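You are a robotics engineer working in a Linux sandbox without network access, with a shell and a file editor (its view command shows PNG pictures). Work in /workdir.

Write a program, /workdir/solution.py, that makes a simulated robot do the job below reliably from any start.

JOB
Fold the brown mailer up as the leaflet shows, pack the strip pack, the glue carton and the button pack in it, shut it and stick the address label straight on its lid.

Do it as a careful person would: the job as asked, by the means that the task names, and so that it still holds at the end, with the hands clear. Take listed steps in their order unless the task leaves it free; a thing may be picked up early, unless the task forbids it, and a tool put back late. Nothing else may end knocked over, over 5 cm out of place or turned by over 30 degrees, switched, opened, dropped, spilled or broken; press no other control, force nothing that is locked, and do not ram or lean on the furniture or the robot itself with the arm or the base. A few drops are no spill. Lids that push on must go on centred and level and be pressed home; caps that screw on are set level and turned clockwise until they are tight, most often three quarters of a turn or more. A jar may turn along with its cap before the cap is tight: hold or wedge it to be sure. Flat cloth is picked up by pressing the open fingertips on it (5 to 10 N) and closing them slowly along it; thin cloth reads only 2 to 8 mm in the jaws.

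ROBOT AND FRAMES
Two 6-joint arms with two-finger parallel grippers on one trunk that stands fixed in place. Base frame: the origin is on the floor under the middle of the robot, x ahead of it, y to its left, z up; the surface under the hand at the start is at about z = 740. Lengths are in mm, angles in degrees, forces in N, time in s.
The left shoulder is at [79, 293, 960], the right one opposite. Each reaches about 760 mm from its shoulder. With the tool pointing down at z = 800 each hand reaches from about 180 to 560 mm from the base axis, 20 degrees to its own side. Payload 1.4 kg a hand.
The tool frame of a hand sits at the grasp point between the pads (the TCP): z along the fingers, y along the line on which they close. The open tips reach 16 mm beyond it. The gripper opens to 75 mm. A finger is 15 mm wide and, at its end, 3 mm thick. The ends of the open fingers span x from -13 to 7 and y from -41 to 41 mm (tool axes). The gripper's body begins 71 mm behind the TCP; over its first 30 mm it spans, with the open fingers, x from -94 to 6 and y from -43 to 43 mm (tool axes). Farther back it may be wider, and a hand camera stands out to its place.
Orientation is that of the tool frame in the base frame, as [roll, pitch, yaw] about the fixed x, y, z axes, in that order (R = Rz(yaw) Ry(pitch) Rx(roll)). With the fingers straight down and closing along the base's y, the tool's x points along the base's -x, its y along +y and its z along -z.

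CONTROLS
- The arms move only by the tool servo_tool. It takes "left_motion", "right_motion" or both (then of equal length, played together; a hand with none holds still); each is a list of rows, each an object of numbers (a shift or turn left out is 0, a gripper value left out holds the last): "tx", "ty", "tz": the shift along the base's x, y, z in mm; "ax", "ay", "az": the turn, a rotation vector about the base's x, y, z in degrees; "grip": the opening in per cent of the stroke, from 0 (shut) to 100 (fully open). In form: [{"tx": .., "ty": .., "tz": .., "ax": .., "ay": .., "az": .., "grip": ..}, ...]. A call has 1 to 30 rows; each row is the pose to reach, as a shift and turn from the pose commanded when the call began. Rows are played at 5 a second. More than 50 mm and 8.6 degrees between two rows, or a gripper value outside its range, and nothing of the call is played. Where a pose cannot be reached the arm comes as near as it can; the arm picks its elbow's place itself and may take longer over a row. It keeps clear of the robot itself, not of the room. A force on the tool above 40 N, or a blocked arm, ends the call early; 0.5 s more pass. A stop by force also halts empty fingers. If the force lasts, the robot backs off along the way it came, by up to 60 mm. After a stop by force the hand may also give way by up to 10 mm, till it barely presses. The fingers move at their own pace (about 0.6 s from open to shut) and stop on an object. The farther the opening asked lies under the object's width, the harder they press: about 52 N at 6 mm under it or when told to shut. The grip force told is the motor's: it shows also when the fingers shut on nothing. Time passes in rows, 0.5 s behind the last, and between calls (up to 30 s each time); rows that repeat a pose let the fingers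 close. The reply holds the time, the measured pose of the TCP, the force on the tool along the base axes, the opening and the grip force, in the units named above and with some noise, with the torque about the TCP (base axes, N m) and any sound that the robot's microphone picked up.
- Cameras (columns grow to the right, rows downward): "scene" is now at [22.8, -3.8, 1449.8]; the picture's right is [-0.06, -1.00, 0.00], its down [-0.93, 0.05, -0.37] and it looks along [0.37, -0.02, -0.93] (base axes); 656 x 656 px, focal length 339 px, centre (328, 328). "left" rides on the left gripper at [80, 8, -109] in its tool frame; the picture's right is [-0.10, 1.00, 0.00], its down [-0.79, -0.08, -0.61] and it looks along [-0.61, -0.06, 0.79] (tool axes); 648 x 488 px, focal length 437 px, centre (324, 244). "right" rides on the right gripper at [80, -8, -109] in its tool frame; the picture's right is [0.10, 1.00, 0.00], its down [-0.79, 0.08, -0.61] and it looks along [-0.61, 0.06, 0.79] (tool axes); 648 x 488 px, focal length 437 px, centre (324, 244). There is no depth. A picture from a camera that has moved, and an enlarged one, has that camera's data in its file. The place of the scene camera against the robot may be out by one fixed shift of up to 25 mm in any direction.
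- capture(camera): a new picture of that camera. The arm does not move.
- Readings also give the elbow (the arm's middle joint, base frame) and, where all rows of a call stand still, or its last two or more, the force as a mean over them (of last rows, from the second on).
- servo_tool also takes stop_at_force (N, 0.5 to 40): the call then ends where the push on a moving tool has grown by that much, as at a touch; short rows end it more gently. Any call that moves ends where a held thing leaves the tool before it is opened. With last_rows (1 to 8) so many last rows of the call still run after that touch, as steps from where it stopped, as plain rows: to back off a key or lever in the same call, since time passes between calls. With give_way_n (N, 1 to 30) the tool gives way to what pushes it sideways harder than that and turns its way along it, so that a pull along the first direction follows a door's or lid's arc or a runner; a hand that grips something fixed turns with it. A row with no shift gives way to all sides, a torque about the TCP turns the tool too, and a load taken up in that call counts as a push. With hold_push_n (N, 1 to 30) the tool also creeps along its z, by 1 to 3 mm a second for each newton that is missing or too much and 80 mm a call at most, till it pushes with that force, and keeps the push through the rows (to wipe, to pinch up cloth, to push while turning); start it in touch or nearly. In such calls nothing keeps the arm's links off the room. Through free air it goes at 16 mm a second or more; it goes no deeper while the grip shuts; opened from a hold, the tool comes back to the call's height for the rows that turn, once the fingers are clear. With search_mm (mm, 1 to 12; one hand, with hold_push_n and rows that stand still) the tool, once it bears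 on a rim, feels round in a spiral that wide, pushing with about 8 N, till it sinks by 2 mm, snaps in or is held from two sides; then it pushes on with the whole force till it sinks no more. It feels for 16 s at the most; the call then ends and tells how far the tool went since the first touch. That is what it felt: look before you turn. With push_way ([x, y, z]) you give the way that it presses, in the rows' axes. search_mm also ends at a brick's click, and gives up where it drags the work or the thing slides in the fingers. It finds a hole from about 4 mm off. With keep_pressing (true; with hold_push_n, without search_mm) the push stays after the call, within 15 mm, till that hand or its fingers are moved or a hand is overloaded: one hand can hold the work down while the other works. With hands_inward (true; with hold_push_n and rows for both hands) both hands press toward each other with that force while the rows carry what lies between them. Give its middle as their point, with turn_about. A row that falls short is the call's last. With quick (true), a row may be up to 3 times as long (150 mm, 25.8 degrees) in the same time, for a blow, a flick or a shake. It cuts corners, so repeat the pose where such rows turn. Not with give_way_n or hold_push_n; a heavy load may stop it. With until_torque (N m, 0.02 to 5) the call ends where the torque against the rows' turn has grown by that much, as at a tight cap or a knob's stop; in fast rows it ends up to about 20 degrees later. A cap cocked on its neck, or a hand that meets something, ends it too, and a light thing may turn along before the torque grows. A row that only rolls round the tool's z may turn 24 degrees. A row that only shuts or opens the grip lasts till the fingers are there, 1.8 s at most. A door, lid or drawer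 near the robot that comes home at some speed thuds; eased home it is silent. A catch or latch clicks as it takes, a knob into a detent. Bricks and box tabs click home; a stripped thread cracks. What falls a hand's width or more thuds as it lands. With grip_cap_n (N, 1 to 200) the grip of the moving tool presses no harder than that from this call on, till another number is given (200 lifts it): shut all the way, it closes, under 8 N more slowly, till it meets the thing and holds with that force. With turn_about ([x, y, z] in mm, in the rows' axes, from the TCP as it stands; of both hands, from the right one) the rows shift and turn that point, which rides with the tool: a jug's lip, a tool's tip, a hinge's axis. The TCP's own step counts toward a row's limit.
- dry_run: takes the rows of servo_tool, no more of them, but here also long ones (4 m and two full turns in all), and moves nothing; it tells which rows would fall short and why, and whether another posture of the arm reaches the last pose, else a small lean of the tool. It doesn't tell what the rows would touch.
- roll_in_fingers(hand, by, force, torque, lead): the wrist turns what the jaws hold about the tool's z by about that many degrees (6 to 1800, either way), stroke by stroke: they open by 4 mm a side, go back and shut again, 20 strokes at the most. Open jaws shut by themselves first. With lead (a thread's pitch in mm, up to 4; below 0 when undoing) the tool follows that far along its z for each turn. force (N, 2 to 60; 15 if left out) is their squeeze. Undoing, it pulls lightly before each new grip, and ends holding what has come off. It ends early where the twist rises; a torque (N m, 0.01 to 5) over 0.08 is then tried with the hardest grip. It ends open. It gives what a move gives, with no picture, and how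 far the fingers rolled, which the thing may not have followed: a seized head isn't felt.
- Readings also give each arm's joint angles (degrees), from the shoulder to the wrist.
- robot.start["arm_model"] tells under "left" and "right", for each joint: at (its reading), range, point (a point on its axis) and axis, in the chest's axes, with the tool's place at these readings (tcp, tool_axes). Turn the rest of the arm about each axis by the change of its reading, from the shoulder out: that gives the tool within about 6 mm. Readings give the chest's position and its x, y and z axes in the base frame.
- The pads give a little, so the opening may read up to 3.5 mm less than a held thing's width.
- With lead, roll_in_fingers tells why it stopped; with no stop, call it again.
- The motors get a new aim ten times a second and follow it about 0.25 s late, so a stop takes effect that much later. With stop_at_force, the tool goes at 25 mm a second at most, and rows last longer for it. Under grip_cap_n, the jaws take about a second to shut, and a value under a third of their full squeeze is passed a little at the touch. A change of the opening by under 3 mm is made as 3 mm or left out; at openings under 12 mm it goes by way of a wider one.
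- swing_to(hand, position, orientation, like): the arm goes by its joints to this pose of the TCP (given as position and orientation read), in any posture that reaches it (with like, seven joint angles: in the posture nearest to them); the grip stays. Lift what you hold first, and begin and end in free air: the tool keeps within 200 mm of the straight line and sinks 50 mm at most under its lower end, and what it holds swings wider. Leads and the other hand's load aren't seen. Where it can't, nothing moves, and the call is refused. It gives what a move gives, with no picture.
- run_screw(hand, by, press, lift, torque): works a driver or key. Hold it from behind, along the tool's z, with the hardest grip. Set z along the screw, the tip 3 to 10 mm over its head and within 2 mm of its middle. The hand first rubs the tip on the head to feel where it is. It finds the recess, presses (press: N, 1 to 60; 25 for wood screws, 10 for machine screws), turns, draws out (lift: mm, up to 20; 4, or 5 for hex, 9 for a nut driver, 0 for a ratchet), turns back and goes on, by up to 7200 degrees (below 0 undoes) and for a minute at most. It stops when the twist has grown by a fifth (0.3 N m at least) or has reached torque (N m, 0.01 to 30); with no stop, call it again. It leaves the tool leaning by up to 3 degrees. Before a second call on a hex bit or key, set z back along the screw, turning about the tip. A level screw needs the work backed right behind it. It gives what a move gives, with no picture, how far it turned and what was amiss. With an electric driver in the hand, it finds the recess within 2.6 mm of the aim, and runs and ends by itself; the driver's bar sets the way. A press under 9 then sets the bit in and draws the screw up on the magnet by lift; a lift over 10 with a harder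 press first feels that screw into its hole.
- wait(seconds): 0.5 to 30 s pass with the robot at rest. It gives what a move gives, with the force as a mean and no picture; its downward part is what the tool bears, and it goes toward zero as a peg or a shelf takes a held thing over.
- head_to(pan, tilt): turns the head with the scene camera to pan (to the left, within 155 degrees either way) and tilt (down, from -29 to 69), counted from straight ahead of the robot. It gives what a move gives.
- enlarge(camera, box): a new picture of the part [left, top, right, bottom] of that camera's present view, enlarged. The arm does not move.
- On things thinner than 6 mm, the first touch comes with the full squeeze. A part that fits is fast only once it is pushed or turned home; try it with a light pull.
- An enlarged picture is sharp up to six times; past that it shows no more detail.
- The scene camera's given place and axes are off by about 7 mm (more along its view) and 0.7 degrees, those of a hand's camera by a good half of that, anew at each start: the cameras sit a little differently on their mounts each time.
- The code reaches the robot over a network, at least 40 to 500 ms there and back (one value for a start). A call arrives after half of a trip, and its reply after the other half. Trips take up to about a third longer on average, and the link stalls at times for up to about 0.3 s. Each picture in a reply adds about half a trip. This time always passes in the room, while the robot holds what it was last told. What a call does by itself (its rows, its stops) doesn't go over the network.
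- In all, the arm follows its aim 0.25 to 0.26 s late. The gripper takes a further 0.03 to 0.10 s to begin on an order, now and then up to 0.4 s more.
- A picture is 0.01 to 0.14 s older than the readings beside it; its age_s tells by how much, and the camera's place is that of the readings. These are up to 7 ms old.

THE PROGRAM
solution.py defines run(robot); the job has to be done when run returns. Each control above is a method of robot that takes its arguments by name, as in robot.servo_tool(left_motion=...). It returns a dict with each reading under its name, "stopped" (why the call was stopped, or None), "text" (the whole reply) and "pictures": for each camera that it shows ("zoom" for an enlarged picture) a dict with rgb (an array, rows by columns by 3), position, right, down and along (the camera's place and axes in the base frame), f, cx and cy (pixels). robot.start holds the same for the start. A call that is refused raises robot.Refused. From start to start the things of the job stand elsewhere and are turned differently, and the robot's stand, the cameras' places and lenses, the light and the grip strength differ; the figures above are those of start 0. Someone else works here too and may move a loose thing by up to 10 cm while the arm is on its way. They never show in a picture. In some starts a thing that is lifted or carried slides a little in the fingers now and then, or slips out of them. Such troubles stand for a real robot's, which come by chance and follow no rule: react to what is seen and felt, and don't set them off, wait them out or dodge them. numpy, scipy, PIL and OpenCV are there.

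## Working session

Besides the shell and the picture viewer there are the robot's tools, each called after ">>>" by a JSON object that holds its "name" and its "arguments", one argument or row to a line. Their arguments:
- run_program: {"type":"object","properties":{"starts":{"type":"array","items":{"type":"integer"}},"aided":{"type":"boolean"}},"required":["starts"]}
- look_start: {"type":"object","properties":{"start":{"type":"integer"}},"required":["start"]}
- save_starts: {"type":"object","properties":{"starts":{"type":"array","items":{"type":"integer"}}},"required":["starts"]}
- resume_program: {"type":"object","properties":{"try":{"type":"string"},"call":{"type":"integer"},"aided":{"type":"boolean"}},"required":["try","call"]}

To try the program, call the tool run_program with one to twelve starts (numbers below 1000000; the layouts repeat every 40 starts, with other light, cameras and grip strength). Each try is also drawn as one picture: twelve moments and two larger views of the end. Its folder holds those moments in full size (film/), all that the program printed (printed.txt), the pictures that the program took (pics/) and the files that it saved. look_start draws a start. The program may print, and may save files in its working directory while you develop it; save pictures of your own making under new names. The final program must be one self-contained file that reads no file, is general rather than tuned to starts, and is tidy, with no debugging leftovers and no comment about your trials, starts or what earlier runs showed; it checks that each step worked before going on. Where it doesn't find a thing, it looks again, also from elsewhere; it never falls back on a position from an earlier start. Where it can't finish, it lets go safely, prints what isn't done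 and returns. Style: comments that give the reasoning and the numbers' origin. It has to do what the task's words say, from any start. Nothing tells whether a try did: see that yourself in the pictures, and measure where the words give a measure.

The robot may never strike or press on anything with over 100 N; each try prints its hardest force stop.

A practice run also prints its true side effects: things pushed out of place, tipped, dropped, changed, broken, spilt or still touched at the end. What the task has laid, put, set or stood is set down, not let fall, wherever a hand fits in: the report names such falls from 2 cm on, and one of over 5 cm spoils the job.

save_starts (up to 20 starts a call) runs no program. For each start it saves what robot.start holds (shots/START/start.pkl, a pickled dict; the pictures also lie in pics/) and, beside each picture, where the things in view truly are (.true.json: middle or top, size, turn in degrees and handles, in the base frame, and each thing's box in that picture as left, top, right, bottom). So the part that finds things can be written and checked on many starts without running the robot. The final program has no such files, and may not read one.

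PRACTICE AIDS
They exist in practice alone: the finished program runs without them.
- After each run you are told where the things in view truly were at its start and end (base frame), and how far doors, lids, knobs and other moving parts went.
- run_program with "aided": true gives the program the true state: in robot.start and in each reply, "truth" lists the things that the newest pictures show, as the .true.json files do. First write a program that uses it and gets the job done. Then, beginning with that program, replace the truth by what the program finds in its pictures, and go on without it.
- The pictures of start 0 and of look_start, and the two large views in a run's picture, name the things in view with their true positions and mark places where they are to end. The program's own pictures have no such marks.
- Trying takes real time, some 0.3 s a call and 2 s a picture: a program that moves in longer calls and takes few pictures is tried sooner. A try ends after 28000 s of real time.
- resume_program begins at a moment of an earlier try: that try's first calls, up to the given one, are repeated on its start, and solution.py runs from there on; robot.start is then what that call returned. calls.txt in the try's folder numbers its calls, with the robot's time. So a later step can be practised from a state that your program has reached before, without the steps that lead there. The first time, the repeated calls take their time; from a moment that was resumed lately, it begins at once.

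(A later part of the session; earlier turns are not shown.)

```bash
cd /workdir; cat src/e_fold.py
```

```text
# ---------------------------------------------------------------- folding

FRONT_GRIPS = [(55, 42), (45, 15)]      # v and sideways lean of a hand that pinches the front wall


def pad(point, fingers, camera, gap, push):
    """Tool pose with the end of that finger at `point` whose inner face looks along `push`."""
    across = tool((0, 0, 0), fingers, camera)[:3, 1]
    return tool(point, fingers, camera, (2, -np.sign(across @ push) * gap / 2, TIP))


def ramp(x, *knots):
    """Piecewise linear in x through the (x, y) knots."""
    return np.interp(x, *zip(*knots))


class Folder(Watcher):

    def on_box(self, side, pose):
        return self.box @ mirrored(side, pose)

    def stroke(self, side, poses, gap=None, force=(0, 0, 0)):
        """Follow poses and forces that are written for the left hand in the mailer's frame."""
        force = np.array(force) * [1, side, 1] @ self.box[:3, :3].T
        self.follow(side, [self.on_box(side, pose) for pose in poses], gap, force)

    def push(self, side, poses, ways, load, most, gap=None, extra=(0, 0, 0), rows=4):
        """A stroke against a crease. The arm is so soft that a newton holds it back by up to 8 mm,
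        so the load along `ways` is learnt from the lag every few rows and made up for."""
        arm, ways = self.arms[side], np.array(ways, float)
        extra, gaps = np.broadcast_to(extra, ways.shape), np.broadcast_to(gap, len(ways))
        for part in np.array_split(np.arange(len(poses)), np.ceil(len(poses) / rows)):
            self.stroke(side, [poses[k] for k in part], gaps[part], load * ways[part] + extra[part])
            way = self.box[:3, :3] @ (ways[part[-1]] * [1, side, 1])
            lag = (carry(self.pose(side), (0, 0, TIP)) - carry(self.actual(side), (0, 0, TIP))) @ way
            load = np.clip(load + 0.8 * lag / arm.give(way), 0, most); tell(self,'load %.1f'%load,side)
        return load

    def slide(self, side, goal, step=5, gap=None, force=(0, 0, 0)):
        force = np.array(force) * [1, side, 1] @ self.box[:3, :3].T
        self.line(side, self.on_box(side, goal), step, gap, force)

    def reach(self, side, goal, gap):
        self.travel(side, self.on_box(side, goal), gap)

    def hold(self, side, u, v, fingers, camera=TO_ROBOT, force=20, gap=0, above=25):
        """Press the card on the table with the fingertips."""
        spot = tool((u, v, CARD), fingers, camera)
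        self.reach(side, raised(spot, above), gap)
        self.slide(side, spot, 8)
        self.bear_down(side, force)
        self.angles['tilt'] = 0

    def hold_floor(self, side):
        self.hold(side, -25, 40, lean(15, 16), TO_ROBOT, 18, above=70); tell(self,'hold',side)

    def let_go(self, side, height=70):
        self.stay(side, rows=1)
        self.line(side, raised(self.pose(side), height), 14)

    def crease_back(self, s, sideways):
        """No finger gets under the flat lid. So the back wall is held down and the blank's front
        edge is rubbed up with a pad: the crease keeps some 15 degrees, and the lid stands off."""
        radius, gap = FLOOR_U + 139, 60

        # The pad turns with the card. It must not twist on it, or it works its way off the edge.
        def at(a, out=0, up=0):
            point = (FLOOR_U - radius * cos(a) - out, 55, radius * sin(a) + up)
            return pad(point, lean(sideways, 6 - 0.6 * a), OUTWARD, gap, (1, 0, 0))

        self.hold(-s, 108, 35, lean(30, 10), (-0.3, 1, 0), 21); tell(self,'hold',-s)
        self.reach(s, at(0, 10, 25), gap)
        self.slide(s, at(0, 8), 6)
        self.stay(s, force=(0, 0, -4))
        # The push is aimed at the holder, lest the blank turn.
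        self.stroke(s, [at(0, 0, -1)] * 3, force=[(push, -0.3 * push, -4) for push in (3, 6, 9)]); tell(self,'push',s)
        arc = span(0, 45, 1.5)[1:]
        for arc in np.array_split(arc,5): self.stroke(s, [at(a) for a in arc], force=[
            9 * np.array([cos(a), -0.3, -sin(a)]) + min(a / 8, 1.5) * np.array([sin(a), 0, cos(a)]) for a in arc]); tell(self,'up',s)
        arc = span(45, 20, 3)
        self.stroke(s, [at(a) for a in arc], force=[(3 * cos(a), 0, -3 * sin(a)) for a in arc])
        self.slide(s, at(20, 15), 8); tell(self,'off')
        self.slide(s, raised(at(20, 15), 30), 10)
        self.let_go(-s)
        self.angles.update(back=15, tilt=15)

    def fork(self, back, twist, front=0, drop=0, gap=60):
        """The open hand with one finger under the wing; it rolls with the lid."""
        slope = ramp(back + front, (13, 25), (50, 15), (90, 5), (120, 0), (140, -15))
        t = ramp(back + front, (20, twist[0]), (90, twist[1]))
        fingers = (sin(t) * cos(slope), -cos(t) * cos(slope), -sin(slope))
        return (crease('front', -front) @ crease('back', back) @ crease('lid', self.angles.get('lid', 0))
                @ pad((205, 112, -drop), fingers, TO_ROBOT, gap, (0, 0, 1)))

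    def fork_way(self, twist):
        """Poses beside the wing, level with the gap under it, and in that gap."""
        back = self.angles['back']
        under = self.fork(back, twist, drop=min(138 * sin(back) - 4, 25))
        beside = frame(-70 * under[:3, 2] * (1, 1, 0)) @ under
        return raised(beside, 40), beside, under

    def fork_in(self, s, twist):
        above, beside, under = self.fork_way(twist)
        self.reach(s, above, 60)
        self.slide(s, beside, 10)
        self.slide(s, under, 8); tell(self,'under',s)

    def crease_front(self, s, twist, held):
        """The same for the front wall: it is held down while the blank is lifted by a wing."""
        back = self.angles['back']
        self.hold(-s, -98, held, lean(10, 3), (-0.3, 1, 0), 22, above=75); tell(self,'hold',-s)
        self.fork_in(s, twist)
        arc = span(0, 72, 3)
        # The back crease gives by some 12 degrees under the load.
        self.stroke(s, [self.fork(back + min(a, 12), twist, a) for a in arc], force=[(-sin(a), 0, cos(a)) for a in arc]); tell(self,'tip',s)
        self.stroke(s, [self.fork(back + max(a - 48, 0) / 2, twist, a, max(0, 38 - a)) for a in span(72, 24, 4)]); tell(self,'down',s)
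        # The lid sinks on to the finger as the holder leaves.
        self.slide(s, backed(self.fork(back, twist, 24, 14), 70), 12); tell(self,'out',s)
        self.let_go(-s, 110); tell(self,'free',s)
        self.angles.update(front=32, tilt=back)

    def raise_lid(self, s, twist, held=0, forward=4):
        """Card springs back by four tenths, so the back wall is laid right over. One hand lifts it
        while the floor is held down, then pinches the wing so that the other hand can come behind
        the lid and press it on."""
        def behind(a, out=0, drop=0):
            point = carry(crease('back', a), (160, 85 + out, -drop))
            return tool(point, lean(ramp(a, (100, 55), (150, 25)), forward), TO_ROBOT, (7, 0, TIP))

        self.hold(-s, -35, held, lean(10, 12), (-0.3, 1, 0), 22, above=75); tell(self,'hold',-s)
        self.fork_in(s, twist)
        arc = span(self.angles['back'], 98, 4)
        self.stroke(s, [self.fork(a, twist) for a in arc], force=[(-1.5 * sin(a), 0, 1.5 * cos(a)) for a in arc]); tell(self,'up',s)
        gaps = [48, 36, 24, 12, 0, 0]
        self.stroke(s, [self.fork(98, twist, gap=max(gap, CARD)) for gap in gaps], gaps); tell(self,'pinched %.1f'%self.gap(s),s)
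        self.angles['back'] = 98
        self.let_go(-s)
        self.expect(self.gap(s) > 1, 'the wing is not between the fingers')
        self.reach(-s, behind(140, 110, 30), 0)
        self.stroke(s, [self.fork(a, twist, gap=CARD) for a in span(98, 140, 3)], force=(0, 0, -3)); tell(self,'up',s)
        self.angles['back'] = 135
        self.slide(-s, behind(140, 0, 30), 12)
        self.slide(-s, behind(140), 6, force=(0, 0, -3)); tell(self,'taken',-s)
        self.stay(s, gap=30, rows=3)
        self.slide(s, backed(self.fork(140, twist, drop=13, gap=30), 75), 12); tell(self,'out',s)
        self.stroke(-s, [behind(a) for a in span(140, 176, 4)], force=(0, 0, -3))
        self.stay(-s, force=(0, 0, -8), rows=10); tell(self,'flat',-s)
        self.stroke(-s, [behind(a) for a in span(172, 78, 5)])
        self.angles['back'] = 85
        self.slide(-s, behind(78, 85), 15); tell(self,'out')

    def fold_front(self, s, held, v):
        """The wall's edge rides on a pad until the wall is steeper than the finger; from there
        the fingertip pushes on its face."""
        def at(a, out=0):
            forward = ramp(a, (50, 8), (110, 20))
            down = max(a, 90 - forward)
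            edge = carry(crease('front', a), (-139, v, 0))
            point = edge + min(17, edge[2] - 3) * np.array([cos(down), 0, -sin(down)]) - (out, 0, 0)
            return pad(point, lean(ramp(a, (30, 10), (110, 38)), forward), OUTWARD, gap(a), (1, 0, 0))

        def gap(a):
            return ramp(a, (30, 55), (60, 30))

        def way(a):
            """The force for one newton across the wall; friction cannot lift steeply."""
            aim = max(a + 5, 62)
            return np.array([sin(aim), -0.3 * sin(aim), cos(aim)]) / cos(aim - a)

        first = self.angles['front']
        self.hold(-s, *held, lean(26, 10), (0.1, 1, 0), 19, above=75); tell(self,'hold',-s)
        self.reach(s, raised(at(first, 14), 30), gap(first))
        self.slide(s, at(first, 14), 6)
        self.stroke(s, [at(first)] * 2, force=[1.5 * way(first), 3 * way(first)]); tell(self,'push',s)
        arc = np.r_[span(first, 156, 4), [156] * 4]
        self.push(s, [at(a) for a in arc], [way(a) for a in arc], 3.5, 9, [gap(a) for a in arc])
        self.stroke(s, [at(a) for a in span(150, 72, 6)]); tell(self,'back',s)
        self.angles['front'] = 82
        self.line(s, raised(self.pose(s), 45))
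        self.let_go(-s); tell(self,'free')

    def fold_ear(self, s, wall):
        name, end = (wall + ' ear', LEFT), 1 if wall == 'back' else -1
        self.hold_floor(-s)
        standing = crease(wall, self.angles[wall])

        def way(e):
            return (standing @ crease(name, e))[:3, 2]

        def behind(e, out=0):
            point = carry(standing @ crease(name, e), (end * (FLOOR_U + 28), 150, -5 - out))
            if wall == 'back':
                fingers = lean(ramp(e, (0, 45), (90, 30), (150, 12)), ramp(e, (20, 10), (90, 24), (150, 38)))
                camera = (-1, -ramp(e, (0, 0.2), (70, 1.2), (140, 3)), 0)
            else:
                fingers = lean(ramp(e, (0, 5), (90, 18)), 12)
                camera = (-1, -ramp(e, (0, 2.6), (90, 2), (150, 1.2)), 0)
            return tool(point, fingers, camera)

        first = self.angles.get((name[0], s), 0) - 4
        self.reach(s, backed(behind(first, 22 if wall == 'back' else 14), 60), 0); tell(self,'before',s)
        self.slide(s, behind(first, 22 if wall == 'back' else 14), 10); tell(self,'behind %d'%first,s)
        self.slide(s, behind(first), 10)
        arc = np.r_[span(first, 162, 8), [162] * 3]
        self.push(s, [behind(e) for e in arc], [way(e) for e in arc], 0.8, 3.5)
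        self.stroke(s, [behind(e) for e in span(150, 66, 10)]); tell(self,'back',s)
        self.angles[name[0], s] = 85
        self.slide(s, backed(behind(66, 5), 70), 14); tell(self,'out',s)
        self.let_go(-s)

    def straighten_back(self, s):
        """A wall that leans out lifts its ears into the way of the roll. The front wall is held
        upright; the back wall is pushed there, and the crease's friction keeps it so."""
        def behind(a, out=0):
            return tool(carry(crease('back', a), (FLOOR_U + 150, 142, -8 - out)), lean(52, 24), TO_ROBOT)

        first = self.angles['back'] - 5
        self.reach(s, backed(behind(first, 15), 45), 0); tell(self,'before',s)
        self.slide(s, behind(first, 15), 13)
        arc = np.r_[span(first, 98, 4), [98] * 2]
        self.push(s, [behind(a) for a in arc], [crease('back', a)[:3, 2] for a in arc], 0.8, 2)
        self.slide(s, behind(80, 8), 8); tell(self,'back',s)
        self.slide(s, backed(behind(80, 12), 55), 14); tell(self,'out',s)
        self.angles['back'] = 88

    def front_grip(self, angle, v, sideways):
        return crease('front', angle) @ tool((-FLOOR_U - 45, v, CARD / 2), (cos(sideways), -sin(sideways), 0), OUTWARD)

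    def take_front(self, s, how):
        """Pinch the front wall and set it upright."""
        grip = self.front_grip(self.angles['front'], *how)
        self.reach(s, raised(backed(grip, 20), 35), 40)
        self.slide(s, grip, 12)
        self.squeeze(s, 200); tell(self,'gripped %.1f'%self.gap(s),s)
        self.expect(1 < self.gap(s) < 4.5, 'the front wall is not between the fingers')
        self.slide(s, self.front_grip(89, *how), force=(0, 0, -3))
        self.angles['front'] = 88

    def hold_front(self, s, how):
        self.take_front(s, how)
        self.bear_down(s, 16)
        self.go_by_holder()

    def go_by_holder(self):
        """The front wall goes where the hand that pinches it truly is."""
        meant, actual = (carry(inv(self.box) @ pose, (2, 0, TIP + 45))
                         for pose in (self.pose(self.holder[0]), self.actual(self.holder[0])))
        self.box = self.box @ frame(((actual - meant)[0], 0, 0))

    def push_ears(self, s):
        """An ear that stands out would catch on the rising side wall: both are pushed in."""
        def at(v):
            return tool((0, v, 40), lean(48, 6), OUTWARD)

        self.reach(s, raised(at(142), 50), 62)
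        self.slide(s, at(142), 12)
        self.slide(s, at(90), 9, force=(0, -1.2, 0)); tell(self,'ears',s)
        self.slide(s, at(130), 12)
        self.slide(s, raised(at(140), 50), 14); tell(self,'off',s)
        self.angles.update({('front ear', s): 87, ('back ear', s): 87})

    def raise_side(self, s, how, forward):
        """The other hand tips the box back, so that a finger gets under the side's three panels.
        They are raised until the walls stop them. A push across their end then breaks the first
        crease of the narrow top, which must give before the second or the tabs miss their slots."""
        side, top = ('outer', LEFT), ('top', LEFT)

        def gap(a):
            return ramp(a, (100, 40), (150, 56))

        def at(a):
            outer, steep = min(a, 90), min(a + 30, 85)
            edge = carry(crease(side, outer) @ crease(top, a - outer), (-42, 258, 0))
            # The nearer to the top's two creases the push, the more surely the first one gives.
            depth = ramp(a, (30, 21), (60, 28), (90, 42))
            point = edge - depth * np.array([0, cos(max(a, steep)), sin(max(a, steep))])
            return pad(point, lean(90 - steep, ramp(a, (12, forward), (70, 22))), TO_ROBOT, gap(a), (0, -1, 0))

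        def tipped(a):
            return crease('back', -a) @ self.front_grip(89 - 0.6 * a, *how)

        # A fingertip that touched the table on its way in would jam there.
        under = raised(at(12), -3)
        self.stay(-s)
        self.angles['tilt'] = 21
        self.stroke(-s, [tipped(a) for a in span(3, 21, 3)]); tell(self,'tipped',-s)
        self.settle(-s); tell(self,'settled',-s)
        self.reach(s, frame((0, 36, 35)) @ under, gap(12))
        self.slide(s, frame((0, 36, 0)) @ under, 10); tell(self,'beside',s)
        self.slide(s, under, 8); tell(self,'under',s)
        self.stroke(-s, [tipped(a) for a in span(18, 0, 3)], force=(0, 0, -3))
        self.bear_down(-s, 16); tell(self,'down',-s)
        self.go_by_holder()
        self.angles['tilt'] = 0
        for arc, load, most in ((span(12, 92, 5), 1.0, 3), (span(97, 157, 5), 3.8, 5.2)):
            self.push(s, [at(a) for a in arc], [(0, -sin(a), cos(a)) for a in arc], load, most, [gap(a) for a in arc])
        eased = crease(side, -50) @ at(122)
        self.stroke(s, [blend(at(157), eased, share) for share in np.linspace(0, 1, 10)], gap(122)); tell(self,'eased',s)
        self.slide(s, backed(eased, 62), 14); tell(self,'off',s)
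        self.angles.update({('outer', s): 38, ('top', s): 32})

    def astride(self, v, z, gap, forward=38, sideways=0):
        """The hand over a side wall, its inner fingertip at v and z."""
        return pad((ramp(forward, (22, -5), (38, 18)), v, z), lean(sideways, forward), TO_ROBOT, gap, (0, 1, 0))

    def roll(self, s):
        """The inner finger takes the inner wall round and down, keeping well away from its end;
        then the jaws close on both walls low down, which draws the tabs over the floor."""
        # v and z of the inner fingertip, gap, forward and sideways lean, force along v and z
        way = np.array([(195, 84, 30, 22, 20, 0, 0), (160, 92, 55, 22, 20, -1, 0),
                        (122, 102, 75, 22, 15, -2, 0), (92, 106, 75, 22, 5, -2, -1.5),
                        (70, 97, 75, 22, 0, -2, -3), (60, 77, 75, 22, 0, -1.2, -3.5),
                        (62, 56, 75, 24, 0, 0, -3.5), (72, 38, 68, 30, 0, 1, -3.5),
                        (78, 21, 50, 36, 0, 0.5, -3), (86, 15, 30, 38, 0, 0.3, -2), (98, 14, 14, 38, 0, 0, -1.5)])
        self.reach(s, raised(self.astride(*way[0, :5]), 50), 30)
        self.slide(s, self.astride(*way[0, :5]), 10); tell(self,'beside',s)
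        rows = np.vstack([np.linspace(a, b, 5)[1:] for a, b in zip(way, way[1:])])
        for part in np.array_split(rows, 5):
            self.stroke(s, [self.astride(*row[:5]) for row in part], part[:, 2],
                        np.c_[0 * part[:, 0], part[:, 5:]]); tell(self,'v%d z%d'%tuple(part[-1,:2]),s)

    def seat(self, s):
        """The tabs are over their slots when the jaws read 8.9 to 9.8 mm, but the pads' friction holds
        them up. So the palm presses on the wall's ridge, and the jaws open while it does."""
        heard = self.clicks
        for grip in (24, 200, 15, 35):
            if self.clicks == heard:
                self.stay(s, rows=1)
                self.squeeze(s, grip, 5); tell(self,'gap %.1f %.0fN'%(self.gap(s),self.reading[self.arms[s].name+'_grasp_force']),s)
                self.stay(s, gap=[0] * 4 + [14] * 4, force=[(0, 0, -min(8 * row, 25)) for row in range(1, 9)], rows=8); tell(self,'pressed',s)
        self.stay(s, rows=1)
        # An inner wall that has not locked springs back and could hook the finger.
        gap = 30 if self.clicks > heard else 75
        if self.clicks > heard:
            self.locked = (*self.locked, s)
        self.stay(s, gap=gap, rows=3); tell(self,'open',s)
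        self.slide(s, raised(self.astride(105 - gap / 2, 14, gap), 80), 10); tell(self,'out',s)
        self.angles.update({('outer', s): 90, ('top', s): 81, ('inner', s): 99})

    def fold_side(self, s, how, forward):
        self.hold_front(-s, how)
        if self.angles.get(('outer', s), 0) < 25:
            self.push_ears(s)
            self.raise_side(s, how, forward)
            self.look(('outer', s), ('top', s), ('inner', s))
            self.expect(self.angles['outer', s] > 25, 'the side wall has not risen')
        if not self.locked:
            self.straighten_back(s)
        self.roll(s)
        # A front wall that is held too far in would wedge the inner wall.
        self.leave_wall(-s)
        self.seat(s)

    def take_wall(self, s, how):
        forward, u = how
        grip = tool((u, 105, 45), lean(0, forward), TO_ROBOT)
        self.reach(s, raised(backed(grip, 20), 35), 34)
        self.slide(s, grip, 12)
        self.squeeze(s, 200); tell(self,'gripped %.1f'%self.gap(s),s)
        self.expect(6 < self.gap(s) < 12, 'the side wall is not between the fingers')

    def leave_wall(self, s):
        self.stay(s, rows=1)
        self.stay(s, gap=34, rows=2)
        self.line(s, raised(backed(self.pose(s), 20), 35), 14)

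    def lid_frame(self, angle=None):
        return crease('back', self.angles['back']) @ crease('lid', self.angles.get('lid', 0) if angle is None else angle)

    def fold_tuck(self, s, how, slant):
        """The flap is pinched and turned to the front. It is left springy, for its push on the
        front wall is what keeps the lid shut."""
        def pinch(angle, lid):
            grip = tool((303, 52, CARD / 2), (-sin(slant), -cos(slant), 0), (-1, 0, 0))
            return self.lid_frame(lid) @ crease('tuck', angle - lid) @ grip

        self.hold_front(-s, how)
        lid = self.angles.get('lid', 0)
        now = lid + self.angles.get('tuck', 0)
        # The wrist cannot point straight down so high up: the hand comes already tilted.
        first = max(now, 15)
        start = frame(pinch(now, lid)[:3, 3], pinch(first, lid)[:3, :3])
        self.reach(s, backed(start, 60), 50)
        self.settle(s)
        self.slide(s, start, 12)
        self.stroke(s, [blend(start, pinch(first, lid), k / 5) for k in range(1, 6)], [40, 28, 16, 0, 0])
        self.squeeze(s, 200, 2); tell(self,'pinched %.1f'%self.gap(s),s)
        self.expect(self.gap(s) > 1, 'the tuck flap is not between the fingers')
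        # The lid is held back, or its own crease would give instead.
        for part in np.array_split(span(first, 84, 5)[1:], 2):
            self.stroke(s, [pinch(a, ramp(a, (first, lid), (84, -7))) for a in part], force=(2.5, 0, 0)); tell(self,'t%d'%part[-1],s)
        self.stroke(s, [pinch(a, 0) for a in span(78, 46, 7)]); tell(self,'eased',s)
        self.angles.update(lid=0, tuck=46)
        self.stay(s, gap=36, rows=2)
        self.slide(s, backed(pinch(46, 0), 60), 14); tell(self,'off',s)
        self.leave_wall(-s)

    def fold_wing(self, s, how, slant):
        lid = self.lid_frame()
        self.hold_front(-s, how)

        def at(v, ahead, gap):
            return lid @ pad((203, v, CARD + ahead), (-sin(slant), -cos(slant), 0), (-1, 0, 0), gap, (0, 0, -1))

        def swung(e):
            return at(97.6 + 50 * cos(e) + 3 * sin(e), 50 * sin(e) - ramp(e, (0, 8), (90, 0)), gap(e))

        def gap(e):
            return ramp(e, (20, 10), (85, 75), (120, 70), (135, 48))

        self.reach(s, backed(at(148, -22, 10), 55), 10)
        self.slide(s, at(148, -22, 10), 12); tell(self,'behind',s)
        arc = span(0, 135, 7)
        ways = [lid[:3, :3] @ (0, -sin(e), cos(e)) for e in arc]
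        self.push(s, [swung(e) for e in arc], ways, 1.5, 5, [gap(e) for e in arc])
        gaps = [40, 31, 22, 14, 6]
        self.stroke(s, [at(v, g - 6, g) for v, g in zip((64, 62, 61, 60, 60), gaps)], gaps[:-1] + [0], (0, -1.5, 0))
        self.squeeze(s, 200); tell(self,'gap %.1f'%self.gap(s),s)
        self.stay(s, rows=10)
        self.stroke(s, [at(v, n, g) for v, n, g in ((62, 20, 34), (68, 42, 60), (82, 54, 72), (105, 54, 72))], [34, 60, 72, 72]); tell(self,'opened',s)
        self.angles['wing', s] = 95
        self.slide(s, backed(at(110, 54, 72), 40), 14); tell(self,'off',s)
        self.leave_wall(-s)

    def shut(self, s, v, sideways):
        """The flap's end passes inside the front wall only when it is bent by over 105 degrees.
        One fingertip bends it, the other comes down on the lid, and the two carry it in."""
        def clamp(lid, tuck, wider=0):
            front = carry(self.lid_frame(lid) @ crease('tuck', tuck), (269.1 + S1, v, 0))
            rear = carry(self.lid_frame(lid), (269.1 - S2, v, 0))
            forward = np.degrees(np.arctan2(*(rear - front)[[2, 0]]))
            gap = min(norm(rear - front) + wider, 75)
            return pad(front, lean(sideways, max(forward, ramp(lid + tuck, (45, 24), (130, 8)))), OUTWARD, gap, (1, 0, 0)), gap

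        def rear_tip(lid, forward, gap):
            return pad(carry(self.lid_frame(lid), (269.1 - S2, v, 0)), lean(sideways, forward), OUTWARD, gap, (-1, 0, 0))

        lid, tuck = self.angles.get('lid', 0), self.angles['tuck']
        # The lid's and the flap's angles, how much wider the jaws stay, the push along u and z.
        way = np.array([(lid, tuck, *WAY[0][2:]), *WAY[1:]])
        pose, gap = clamp(*way[0, :3])
        self.reach(s, raised(pose, 35), gap)
        self.settle(s)
        self.slide(s, pose, 8); tell(self,'touch',s)
        for a, b in zip(way, way[1:]):
            rows = np.linspace(a, b, 5)[1:]
            self.stroke(s, *zip(*[clamp(*row[:3]) for row in rows]), np.insert(rows[:, 3:], 1, 0, 1)); tell(self,'lid %d %d gap %.0f'%(*b[:2],self.gap(s)),s)
        pose, gap = clamp(*way[-1, :3])
        opened = rear_tip(way[-1, 0] + 3, 12, 75)
        self.stroke(s, [blend(pose, opened, k / 5) for k in range(1, 6)], np.linspace(gap, 75, 6)[1:], (0.5, 0, -3)); tell(self,'opened',s)
        self.stroke(s, [rear_tip(a, 12, 75) for a in span(73, 90, 3)], force=(0, 0, -4)); tell(self,'down',s)
        for f in (6,10): self.stay(s, force=(0, 0, -f), rows=4); tell(self,'pressed',s)
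        self.stay(s, rows=1)
        self.line(s, raised(self.pose(s), 50), 10); tell(self,'off',s)
        self.angles.update(lid=91, tuck=88)


S1, S2 = 46, 42
WAY = [(0, 45, 8, 0, -1), (8, 68, 8, 0.3, -2.8), (17, 88, 6, 1.2, -4), (27, 102, 1, 1.5, -3.5), (38, 116, -1, 1.3, -2.5), (52, 116, -1, 1, -1.8), (67, 116, -1, 1, -1.5)]
```

```bash
cd /workdir; cat src/h_plan.py src/k_job.py src/x_dev.py dev/g5.py dev/f1.py
```

```text
# ---------------------------------------------------------------- choosing where a step is done

def ways(step, *choices):
    """Every way of calling a step with one value from each of the choices."""
    return [partial(lambda values, rig: step(rig, *values), values) for values in product(*choices)]


class Rehearsal(Packer):
    """Goes through a step without the robot and notes, in the mailer's frame, where the hands go."""

    def __init__(self, rig, step):
        self.robot, self.reading = None, rig.reading
        self.arms = {side: copy(arm) for side, arm in rig.arms.items()}
        self.box, self.angles = np.eye(4), dict(rig.angles)
        self.locked, self.stuck = rig.locked, rig.stuck
        self.hands = {}     # side: (pose, gap, force)
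        self.notes = []     # (side, hands, angles)
        step(self)

    def pose(self, side):
        return self.hands[side][0]

    actual = pose

    def follow(self, side, poses, gap=None, force=(0, 0, 0)):
        gaps, forces = np.broadcast_to(gap, len(poses)), np.broadcast_to(force, (len(poses), 3))
        for pose, width, push in zip(poses, gaps, forces):
            self.hands[side] = (pose, self.hands[side][1] if width is None else width, push)
            # Poses near to one that is noted add nothing, unless a stroke ends there.
            near = (15, 4) if pose is poses[-1] else (30, 10)
            if all(rows_needed(pose, hands[side][0], *near) > 1 or norm(push - hands[side][2]) > 6
                   or hands.get(-side) is not self.hands.get(-side) for s, hands, _ in self.notes if s == side):
                self.notes.append((side, dict(self.hands), dict(self.angles)))

    def travel(self, side, goal, gap):
        self.follow(side, [goal], gap)

    def stay(self, side, gap=None, force=(0, 0, 0), rows=2):
        self.follow(side, [self.pose(side)] * rows, gap, force)

    def park(self, *sides):
        for side in sides:
            self.hands.pop(side, None)

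    def skip(self, *_, **__):
        pass

    squeeze = look = expect = pick = take_label = skip

    def gap(self, side):
        return self.hands[side][1] if side in self.hands else 36


class Planner(Packer):

    def margins(self, note, places):
        """For each place of the mailer, the millimetres to spare at this moment of a rehearsal."""
        side, hands, angles = note
        margins, true, ordered = {}, {}, {}
        for s, (pose, gap, force) in hands.items():
            arm = self.arms[s]
            q, miss = arm.solve(places @ pose)
            wound = q + arm.wind(q, places[:, :3, :3] @ force)
            true[s], ordered[s] = arm.balls(q, gap), arm.balls(wound, gap, as_read=True)
            if s == side:
                beyond = np.minimum(wound - arm.limits[0], arm.limits[1] - wound).min(1)
                margins['joints'] = np.minimum(arm.slack(q, miss), 3 * beyond + 12)
        centres, radii = true[side]
        margins.update({name: gap - 10 for name, gap in self.surroundings(centres, radii).items()})
        wrist = (centres[:, -12:] - places[:, None, :3, 3]) @ places[:, :3, :3]
        margins['wrist'] = from_mailer(wrist, radii[-12:], angles)
        # The robot itself refuses commands that come too near its plate or its other arm.
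        margins['commanded plate'] = from_plate(*ordered[side]) - 18
        if len(hands) == 2:
            margins['arm'] = between(*true.values()) - 10
            margins['commanded arm'] = between(*ordered.values()) - 28
        return margins

    def spare(self, notes, places, least=-10):
        """The least margin of a whole rehearsal at each place; hopeless places drop out early."""
        spare = np.full(len(places), np.inf)
        for k in np.random.default_rng(0).permutation(len(notes)):
            alive = np.flatnonzero(spare > least)
            if len(alive):
                worst = np.min(list(self.margins(notes[k], places[alive]).values()), 0)
                spare[alive] = np.minimum(spare[alive], worst)
        return spare

    def clearance(self, places):
        """Of the mailer in these places from the things round it."""
        angles = self.angles if self.angles.get('back', 0) > 45 else {}
        points = np.vstack([carry(pose, at_height(along_edges(PANELS[name][3], 20)[0], 0))
                            for name, pose in panel_frames(np.eye(4), angles).items()])
        points = points @ places[:, :3, :3].transpose(0, 2, 1) + places[:, None, :3, 3]
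        return np.min([np.hypot(on_map(distances, points), np.maximum(points[..., 2] - top, 0)).min(1)
                       for distances, top in self.obstacles.values()], 0)

    def within_reach(self):
        """A grid of places round the mailer's, their clearance, and in how many steps over the grid
        the mailer can be slid there without touching anything."""
        x, y = self.box[:2, 3]
        turns = np.arange(-130, 131, 4) - 2
        turns = turns[(np.abs(yaw_of(self.box) + turns) < 36) | (turns * (yaw_of(self.box) + turns) <= 0)]
        xs, ys = (np.arange(-n, n + 1) * step for n, step in ((15, 10), (22, 15)))
        xs, ys = xs[np.abs(x + xs - 385) < 105], ys[np.abs(y + ys) < 270]
        xs, ys = np.union1d(xs, 0), np.union1d(ys, 0)
        places = np.array([[[flat(0, 0, yaw_of(self.box) + a)]] for a in turns]) + np.array(
            [[frame((x + dx, y + dy, 0)) - np.eye(4) for dy in ys] for dx in xs])
        clear = np.array([self.clearance(layer.reshape(-1, 4, 4)) for layer in places]).reshape(places.shape[:3])
        reached = (turns == 0)[:, None, None] & (xs == 0)[:, None] & (ys == 0)
        free = clear >= min(10, clear[reached][0])
        steps = np.where(reached, 0, np.inf)
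        for count in range(1, 60):
            reached = binary_dilation(reached, np.ones((3, 3, 3))) & free
            steps[reached & np.isinf(steps)] = count
        return places, clear, steps

    def choose(self, ways):
        """The way of doing a step and the mailer's place for it: (way, places to pass through)."""
        rehearsals = [Rehearsal(self, way).notes for way in ways]
        here = [self.spare(notes, self.box[None], -np.inf)[0] for notes in rehearsals]
        # The mailer drifts in some steps, so it needs room round it too.
        best = (min(max(here), self.clearance(self.box[None])[0] - 18) + 8, ways[np.argmax(here)], None); self.why=(int(best[0]-8),)
        if best[0] < 11:
            places, clear, steps = self.within_reach()
            sparse = np.zeros(steps.shape, bool)
            sparse[::2, ::2, ::2] = True
            cells = np.argwhere(sparse & np.isfinite(steps) & (np.abs(places[..., 1, 0]) < sin(34)))
            index = tuple(cells.T)
            # Short ways are better, and so is the middle, where most steps can be done.
            cost = (0.2 * steps[index] + norm(places[index][:, :2, 3] - (400, 0), axis=1) / 40
                    + 10 * np.abs(places[index][:, 1, 0]))
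            for way, notes in zip(ways, rehearsals):
                spare = np.minimum(self.spare(notes, places[index], max(best[0], -10)), clear[index] - 18)
                score = np.minimum(spare, 18 + spare / 10) - cost + cost.min()
                if score.max() > best[0]:
                    best = (score.max(), way, cells[score.argmax()]); self.why=(int(max(here)),int(spare[score.argmax()]))
        route = []
        cell = best[2]
        while cell is not None and steps[tuple(cell)] > 0:
            route.insert(0, places[tuple(cell)])
            near = np.argwhere(steps == steps[tuple(cell)] - 1)
            near = near[np.abs(near - cell).max(1) == 1]
            cell = near[np.argmax(np.minimum(clear[tuple(near.T)], 30) - norm(near - np.argwhere(steps == 0), axis=1))]
        return best[1], route

    def bring(self, ways):
        """Choose the way of doing a step, and slide the mailer to where that can be done."""
        way, route = self.choose(ways)
        notes = Rehearsal(self, way).notes
        enough = min(10, self.spare(notes, route[-1][None], -np.inf)[0] - 8) if route else None
        for _ in range(8 if route else 0):
            # Straight legs of 110 mm and 30 degrees at most, as far along the route as is free.
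            least = min(10, *self.clearance(np.array([self.box, *route]))) - 3
            for k, goal in enumerate(route[1:]):
                leg = np.array([blend(self.box, goal, share) for share in np.linspace(0, 1, 8)])
                if rows_needed(self.box, goal, 110, 30) > 1 or self.clearance(leg).min() < least:
                    route = route[k:]
                    break
            else:
                route = route[-1:]
            self.shift(route[0]) or self.drag(route[0])
            self.park(*SIDES)
            self.look(); print('   leg',np.r_[route[0][:2,3],yaw_of(route[0])],np.r_[self.box[:2,3],yaw_of(self.box)])
            if len(route) == 1 and (rows_needed(self.box, route[0], 9, 3) <= 1
                                    or self.spare(notes, self.box[None], -np.inf)[0] > enough):
                break
        return way

    def shift(self, goal):
        """Slide the mailer by one of its walls, if one stands and a hand can reach it."""
        free = [s for s in self.locked if self.angles.get(('wing', s), 0) < 20]
        grips = ways(Folder.take_front, SIDES, [*FRONT_GRIPS, (30, 0)]) + ways(Folder.take_wall, free, [(22, -5), (35, -15)])
        if self.angles.get('front', 0) < 55 or self.angles.get('lid', 0) > 30:
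            return False
        spare = [self.spare(Rehearsal(self, grip).notes, np.array([self.box, goal]), -np.inf).min() for grip in grips]
        if max(spare) < -3:
            return False
        take = grips[np.argmax(spare)]
        take(self)
        side = take.args[0][0]; print('   shift',take.args[0],int(max(spare)))
        grip, self.box = inv(self.box) @ self.pose(side), goal
        self.line(side, goal @ grip, 12)
        self.settle(side)
        self.leave_wall(side)
        return True

    def drag(self, goal, press=10):
        """Slide the mailer under the fingertips of both hands, on the spots that suit best."""
        # The card follows the fingers only after some 8 mm, and then by nine tenths of their way.
        count = rows_needed(self.box, goal, 8, 2.5)
        shares = np.linspace(0, 1.1 + 1 / count, count + 2)
        self.angles['tilt'] = 0
        way = [blend(self.box, goal, share) for share in shares]
        top = 74 if self.angles.get('lid', 0) > 80 else CARD
        level = [(pose, PANELS[name][3]) for name, pose in panel_frames(np.eye(4), self.angles).items()
                 if abs(pose[2, 2]) > cos(6)]

        def on_card(place, point):
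            around = carry(inv(place), point) + at_height(rectangle(24, 24), 0)
            return np.min([slab_distance(*panel, CARD, around) for panel in level], 0).max() < 5

        def fingertip(side, point):
            forward = ramp(point[0], (380, 10), (620, 40))
            return mirrored(side, tool(point * (1, side, 1), lean(5, forward), (-0.3, 1, 0)))

        spots = np.array([(u, s * v, top) for u in (-100, -30, 0, 105, 205) for v in (60, 150, 220) for s in SIDES
                          if on_card(self.box, carry(self.box, (u, s * v, top)))
                          and on_card(goal, carry(way[-1], (u, s * v, top)))])
        worth, balls = {}, {}
        for side, arm in self.arms.items():
            worth[side] = np.full(len(spots), 25.0)
            for place, fingers in ((self.box, self.box), (goal, way[-1])):
                poses = np.array([fingertip(side, point) for point in carry(fingers, spots)])
                notes = [(side, {side: (inv(place) @ pose, 0, np.array([0, 0, -press]))}, self.angles) for pose in poses]
                centres, radii = balls[side, place is goal] = arm.balls(arm.solve(poses)[0], 0)
                # All of the hand but its fingertips must be clear of the mailer as well.
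                worth[side] = np.min([worth[side], [self.spare([note], place[None], -np.inf)[0] for note in notes],
                                      from_mailer(carry(inv(place), centres[:, radii > 5]), radii[radii > 5], self.angles) - 3], 0)
        pairs = np.array(list(product(range(len(spots)), repeat=2)))
        apart = np.min([between(*((balls[side, end][0][picks], radii) for side, picks in zip(SIDES, pairs.T)))
                        for end in (False, True)], 0)
        # Spots far apart steer the turn best.
        score = (np.min([worth[LEFT][pairs[:, 0]], worth[RIGHT][pairs[:, 1]], apart - 45], 0)
                 + np.minimum(norm(spots[pairs[:, 0]] - spots[pairs[:, 1]], axis=1), 300) / 30)
        self.expect(len(spots) and score.max() > 0, 'the hands cannot reach the mailer to slide it')
        paths = [[fingertip(side, carry(place, spot)) for place in way]
                 for side, spot in zip(SIDES, spots[pairs[score.argmax()]])]; print('   spots',spots[pairs[score.argmax()]].ravel(),int(score.max()))
        for side, path in zip(SIDES, paths):
            self.travel(side, raised(path[0], 45), 0)
            self.line(side, path[0], 8)
            self.stay(side, force=(0, 0, -press))
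        # The table's friction is about 0.45.
        forces = [[press * (0.45 * unit((path[-1] - path[0])[:3, 3]) - (0, 0, 1))] for path in paths]
        self.play(SIDES, [self.arms[side].solve(path[1:])[0] for side, path in zip(SIDES, paths)], force=forces)
        self.box = goal
        self.play(SIDES, [self.arms[side].solve([raised(path[-1], z) for z in (0, 10, 20, 35)])[0]
                          for side, path in zip(SIDES, paths)])


# ---------------------------------------------------------------- the job

TRIES = 4


class Job(Planner):

    def withdraw(self):
        """After a mishap: let go, and back away along the fingers and upward."""
        for side, arm in self.arms.items():
            if self.pose(side)[2, 3] < TABLE + 250 and rows_needed(self.pose(side), self.parked(side), 60, 30) > 1:
                try:
                    self.stay(side, gap=None if len(arm.load) else max(self.gap(side), 24), rows=3)
                    self.play(side, arm.solve([raised(backed(self.pose(side), 10 * k), 8 * k) for k in range(1, 7)])[0])
                except Failed as trouble:
                    print('While backing away:', trouble)

    def work(self, what, done, creases, step, *choices):
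        """Do a step until the scene camera shows it done."""
        for _ in range(TRIES):
            if done():
                return
            try:
                way = self.bring(ways(step, *choices)); print('==',self.reading['t'],what,way.args[0],self.why)
                way(self)
            except Failed as trouble:
                print(f'{what}: {trouble}'); dev_trouble(self)
                self.withdraw()
            self.park(*SIDES)
            self.look(*creases)
        self.expect(done(), f'{what} did not work')

    def bend(self, name, least, step, *choices):
        self.work(f'Folding {name}', lambda: self.angles.get(name, 0) > least, [name], step, *choices)

    def start(self):
        self.calibrate(self.survey())
        self.picture()
        self.map_obstacles()
        for name in PACKS:
            self.search_pack(name)

    def fold(self):
        twists = [(10, -28), (15, -45)]
        self.bend('back', 9, Folder.crease_back, SIDES, (15, 22))
        self.bend('front', 12, Folder.crease_front, SIDES, twists[:1], (0, 25))
        self.bend('back', 65, Folder.raise_lid, SIDES, twists, (0, 20), (4, 14))
        self.bend('front', 65, Folder.fold_front, SIDES, [(18, 57), (10, 75)], [72])
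        for s, wall in product(SIDES, ('back', 'front')):
            self.bend((wall + ' ear', s), 65, Folder.fold_ear, [s], [wall])
        for s in SIDES:
            self.work('Rolling a side wall', lambda: s in self.locked, [('outer', s), ('top', s), ('inner', s)],
                      Folder.fold_side, [s], [(55, 42)], (8, 20))

    def pack(self):
        for name, (*_, yaw) in PACKS.items():
            roll = self.grasp(name)[3]
            tilts, rolls = ((-12, -17), [np.clip(roll, 0, 30), 15]) if yaw == 90 else ((0, 8), [np.clip(roll, 15, 28), 22])
            self.work(f'Packing the {name}', partial(self.packed, name), [], Packer.put_in, [name], tilts, rolls)

    def close(self):
        for s in SIDES:
            self.bend(('wing', s), 80, Folder.fold_wing, [s], FRONT_GRIPS, [22])
        self.bend('tuck', 30, Folder.fold_tuck, SIDES, FRONT_GRIPS, (40, 55))
        self.bend('lid', 85, Folder.shut, SIDES, (25, 45), [12])

    def labelled(self):
        """Whether the label is seen on the lid; notes where."""
        lid = carry(self.box, at_height(rectangle(220, 300), LID_TOP))
        seen = self.spot_label(self.picture(around=lid), TABLE + LID_TOP, self.box, 90)
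        if seen is not None:
            self.stuck = inv(self.box) @ seen; print('label',self.stuck[:2,3],yaw_of(self.stuck))
        return seen is not None

    def stick_label(self):
        self.work('Laying the label on', self.labelled, [], Packer.lay_label)
        self.bring(ways(Packer.press_label, SIDES, (20, 35)))(self)
        self.park(*SIDES)


# ================= development hooks (not part of the final program)
import pickle, os, re
JOB=[None]
np.set_printoptions(precision=1,suppress=True,linewidth=200)
TN={'front wall':'front','back wall':'back','lid':'lid','tuck flap':'tuck'}
for _s,_n in ((1,'left'),(-1,'right')):
    for _a,_b in (('front ear','front ear'),('back ear','back ear'),('lid wing','wing'),('outer wall','outer'),('wall top','top'),('inner wall','inner')): TN[_n+' '+_a]=(_b,_s)
def short(k): return k if isinstance(k,str) else 'LR'[k[1]<0]+''.join(w[:1 if ' ' in k[0] else 3] for w in k[0].split())
def truth_state(truth):
    d={t['name'].replace('brown mailer','').strip():t for t in truth or []}; ang={TN[k]:t['now'] for k,t in d.items() if k in TN}
    A=[];B=[]
    if '' in d: A.append((0,0)); B.append(d['']['centre'][:2])
    for k,t in d.items():
        if k in TN and PANELS[TN[k]][0]=='floor': A.append(PANELS[TN[k]][1]); B.append(t['pivot'][:2])
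    if len(A)<2: return None,ang,d
    A=np.array(A,float)@[1,1j]; B=np.array(B,float)@[1,1j]; r=np.sum((B-B.mean())*np.conj(A-A.mean())); r/=abs(r); c=B.mean()-r*A.mean()
    return flat(c.real,c.imag,np.degrees(np.angle(r))),ang,d
def tell(job,label='',side=None,off=(2,0,16)):
    if type(job.robot).__name__ in('Fake','NoneType'): return
    M,ang,d=truth_state(job.reading.get('truth')); last=job.__dict__.setdefault('told',{}); s=''
    if side: s=str(job.box[:3,:3].T@(carry(job.actual(side),off)-carry(job.pose(side),off)))
    if job.holder: s+=' F%.0f'%norm(job.reading[job.arms[job.holder[0]].name+'_force'])
    if M is not None:
        p=np.r_[M[:2,3],yaw_of(M),d.get('',{}).get('tilt',0)]
        if np.abs(p-last.get('p',1e3)).max()>1: s+=' box'+str(p); last['p']=p
    for k,a in ang.items():
        if abs(a-last.get(k,0))>1.5: s+=' %s=%.0f'%(short(k),a); last[k]=a
    TELL.append('%.0f %s %s'%(job.reading['t'],label,s))
STATES={}; BIG={}
def keep(job):
    JOB[0]=job
    if 't' in job.reading:
        st={k:v for k,v in job.__dict__.items() if k not in('robot','reading','overview','obstacles') and not callable(v)}
        big=(job.__dict__.get('overview'),dict(job.obstacles)); key=(id(big[0]),*[id(v) for v in big[1].values()]); BIG.setdefault(key,big)
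        STATES[job.reading['t']]=(pickle.dumps(st),BIG[key])
def _play(self,*a,_p=Rig.play,**k):
    "play" in self.__dict__ or keep(self)
    try: return _p(self,*a,**k)
    finally:
        "play" in self.__dict__ or keep(self)
Rig.play=_play
def _send(self,goals,_s=Rig.send,**k):
    od={s:a.ordered for s,a in self.arms.items()}
    try: return _s(self,goals,**k)
    finally:
        note_truth(self)
        if 'left_force' in self.reading: self.devi=[(od[s]-a.joints(self.reading)).round().astype(int).tolist() for s,a in self.arms.items()]+[np.round(self.reading[a.name+'_force']).astype(int).tolist() for a in self.arms.values()]
        for l in self.reading.get('text','').split('\n'):
            if re.search('sound|heard|click|thud|left the tool',l): TELL.append('  !! %s %s'%(self.reading['t'],l[:70]))
Rig.send=_send
def back(robot,run,t=None,cls=None):
    import glob
    S=pickle.load(open(glob.glob('/workdir/runs/%s*/states.pkl'%run)[0],'rb')); t=robot.start['t'] if type(robot).__name__!='Fake' else t or max(S)
    k=max(x for x in S if x<t+.2); assert t-k<2.5,(k,t)
    cls=cls or Job; job=cls.__new__(cls); job.__dict__.update(pickle.loads(S[k][0])); job.overview,job.obstacles=S[k][1][0],dict(S[k][1][1]); job.robot=robot; job.reading=robot.start; job.told={}; JOB[0]=job; return job
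import sys as _sys
for _c in [v for v in list(globals().values()) if isinstance(v,type) and v.__module__==__name__]:
    _c.__module__='sol'
_m=type(_sys)('sol'); _m.__dict__.update(globals()); _sys.modules['sol']=_m
def run(robot):
    import traceback
    try: trial(robot)
    except Exception as e:
        print('FAILED',repr(e),[f.lineno for f in traceback.extract_tb(e.__traceback__)][1:])
        if 'stopped' in repr(e): print(JOB[0].reading['stopped'],[l for l in JOB[0].reading['text'].split('\n') if not re.match(r'(left|right)_(pos|ori|ft|el|gr|fin)|chest|head|t:',l)])
    if JOB[0]: keep(JOB[0])
    pickle.dump(STATES,open('states.pkl','wb')); open('tell.txt','w').write('\n'.join(TELL)); print('cpu %.0f'%time.process_time())
def thing(job,name):
    for t in job.reading.get('truth') or []:
        if t['name']==name: return t
def told(job,name):
    t=thing(job,name); print('   ',name,t and (t['centre'],t['size'],t['yaw'],t.get('tilt'),t.get('foot_top_z')))
def zoom(job,point,half=45):
    if type(job.robot).__name__ in('Fake','NoneType'): return
    p=job.__dict__.get('scene') or job.robot.capture(camera='scene')['pictures']['scene']; job.scene={k:v for k,v in p.items() if k!='rgb'}
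    c=np.array([p['right'],p['down'],p['along']])@(np.array(point)-p['position']); u,v=c[:2]/c[2]*p['f']+[p['cx'],p['cy']]
    job.reading=dict(job.reading,truth=job.robot.enlarge(camera='scene',box=[int(u-half),int(v-half),int(u+half),int(v+half)]).get('truth'))
LOOKS=[]; TELL=[]
def note_truth(job):
    M,ang,d=truth_state(job.reading.get('truth')); T=job.__dict__.setdefault('true',dict(M=None,angles={},when={}))
    T['angles'].update(ang); T['when'].update({k:job.reading['t'] for k in ang})
    if M is None and '' in d:
        N=flat(*d['']['centre'][:2],d['']['yaw']+90)
        if T['M'] is None or rows_needed(T['M'],N,2.5,1.2)>1: M=N
    if M is not None: T['M']=M; T['tilt']=d.get('',{}).get('tilt',0)
def dev_trouble(job): print('   ',job.reading['t'],(job.reading.get('stopped') or '')[:75],job.__dict__.get('devi'),[l[:150] for l in job.reading.get('text','').split('\n') if 'short' in l][:1])
def _print(*a,_p=print,**k):
    TELL.append(' '.join(map(str,a))); str(a[0]).startswith(('   ','==')) or _p(*a,**k)
print=_print
def checked_look(job,*creases,_l=Watcher.look):
    if type(job.robot).__name__ in('Fake','NoneType'): return
    got=[]; rb=job.robot; pics=[]; before=(job.box,dict(job.angles)); seen=job.seen
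    class R:
        def enlarge(s,**k): got.append(rb.enlarge(**k)); return got[-1]
    def picture(**k): pics.append(Eyes.picture(job,**k)); return pics[-1]
    job.robot=R(); job.picture=picture
    try: _l(job,*creases)
    finally:
        job.robot=rb; del job.picture; shot=got[-1]['pictures']['zoom']; p=pics[-1]
        job.reading=dict(job.reading,truth=got[-1].get('truth')); note_truth(job); M,ang=job.true['M'],job.true['angles']; s=''
        if M is not None:
            if not hasattr(job,'offset'): job.offset=job.box@inv(M)
            d=inv(job.offset@M)@job.box
            if rows_needed(np.eye(4),d,4,1.5)>1: s+=' OFF'+str(np.r_[d[:2,3],yaw_of(d)])
            s+=''.join(' %s:%.0f/%.0f'%(short(k),job.angles[k],a) for k,a in ang.items() if abs(a-job.angles[k])>8 and job.reading['t']-job.true['when'][k]<1 and k[0] not in('top','inner'))
        with open('looks.pks','ab') as f: pickle.dump(dict(t=job.reading['t'],creases=creases,before=before,seen=seen,locked=job.locked,box=job.box,angles=dict(job.angles),true=job.true,pose=p.pose,clear=cv2.imencode('.png',(255*p.clear).astype('u1'))[1],
            shot=dict(shot,rgb=cv2.imencode('.jpg',shot['rgb'],[1,97])[1]),card=job.cards[None]),f)
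    print('   %.0f'%job.reading['t'],np.r_[job.box[:2,3],yaw_of(job.box)].round(),' '.join('%s=%.0f'%(short(k),a) for k,a in job.angles.items() if abs(a-seen.get(k,0))>4 or k in creases),s,'mis%s'%np.round(1000*np.array(job.misfit)) if max(job.misfit)>.01 else '')
Watcher.look=checked_look
def trial(robot):
    job=back(robot,'080_start36'); job.look()
    job.close(); job.stick_label()
TRIES=2

Eyes.look=aided_look
def trial(robot):
    job=Job(robot); job.start(); job.look(); job.fold(); job.close()
```

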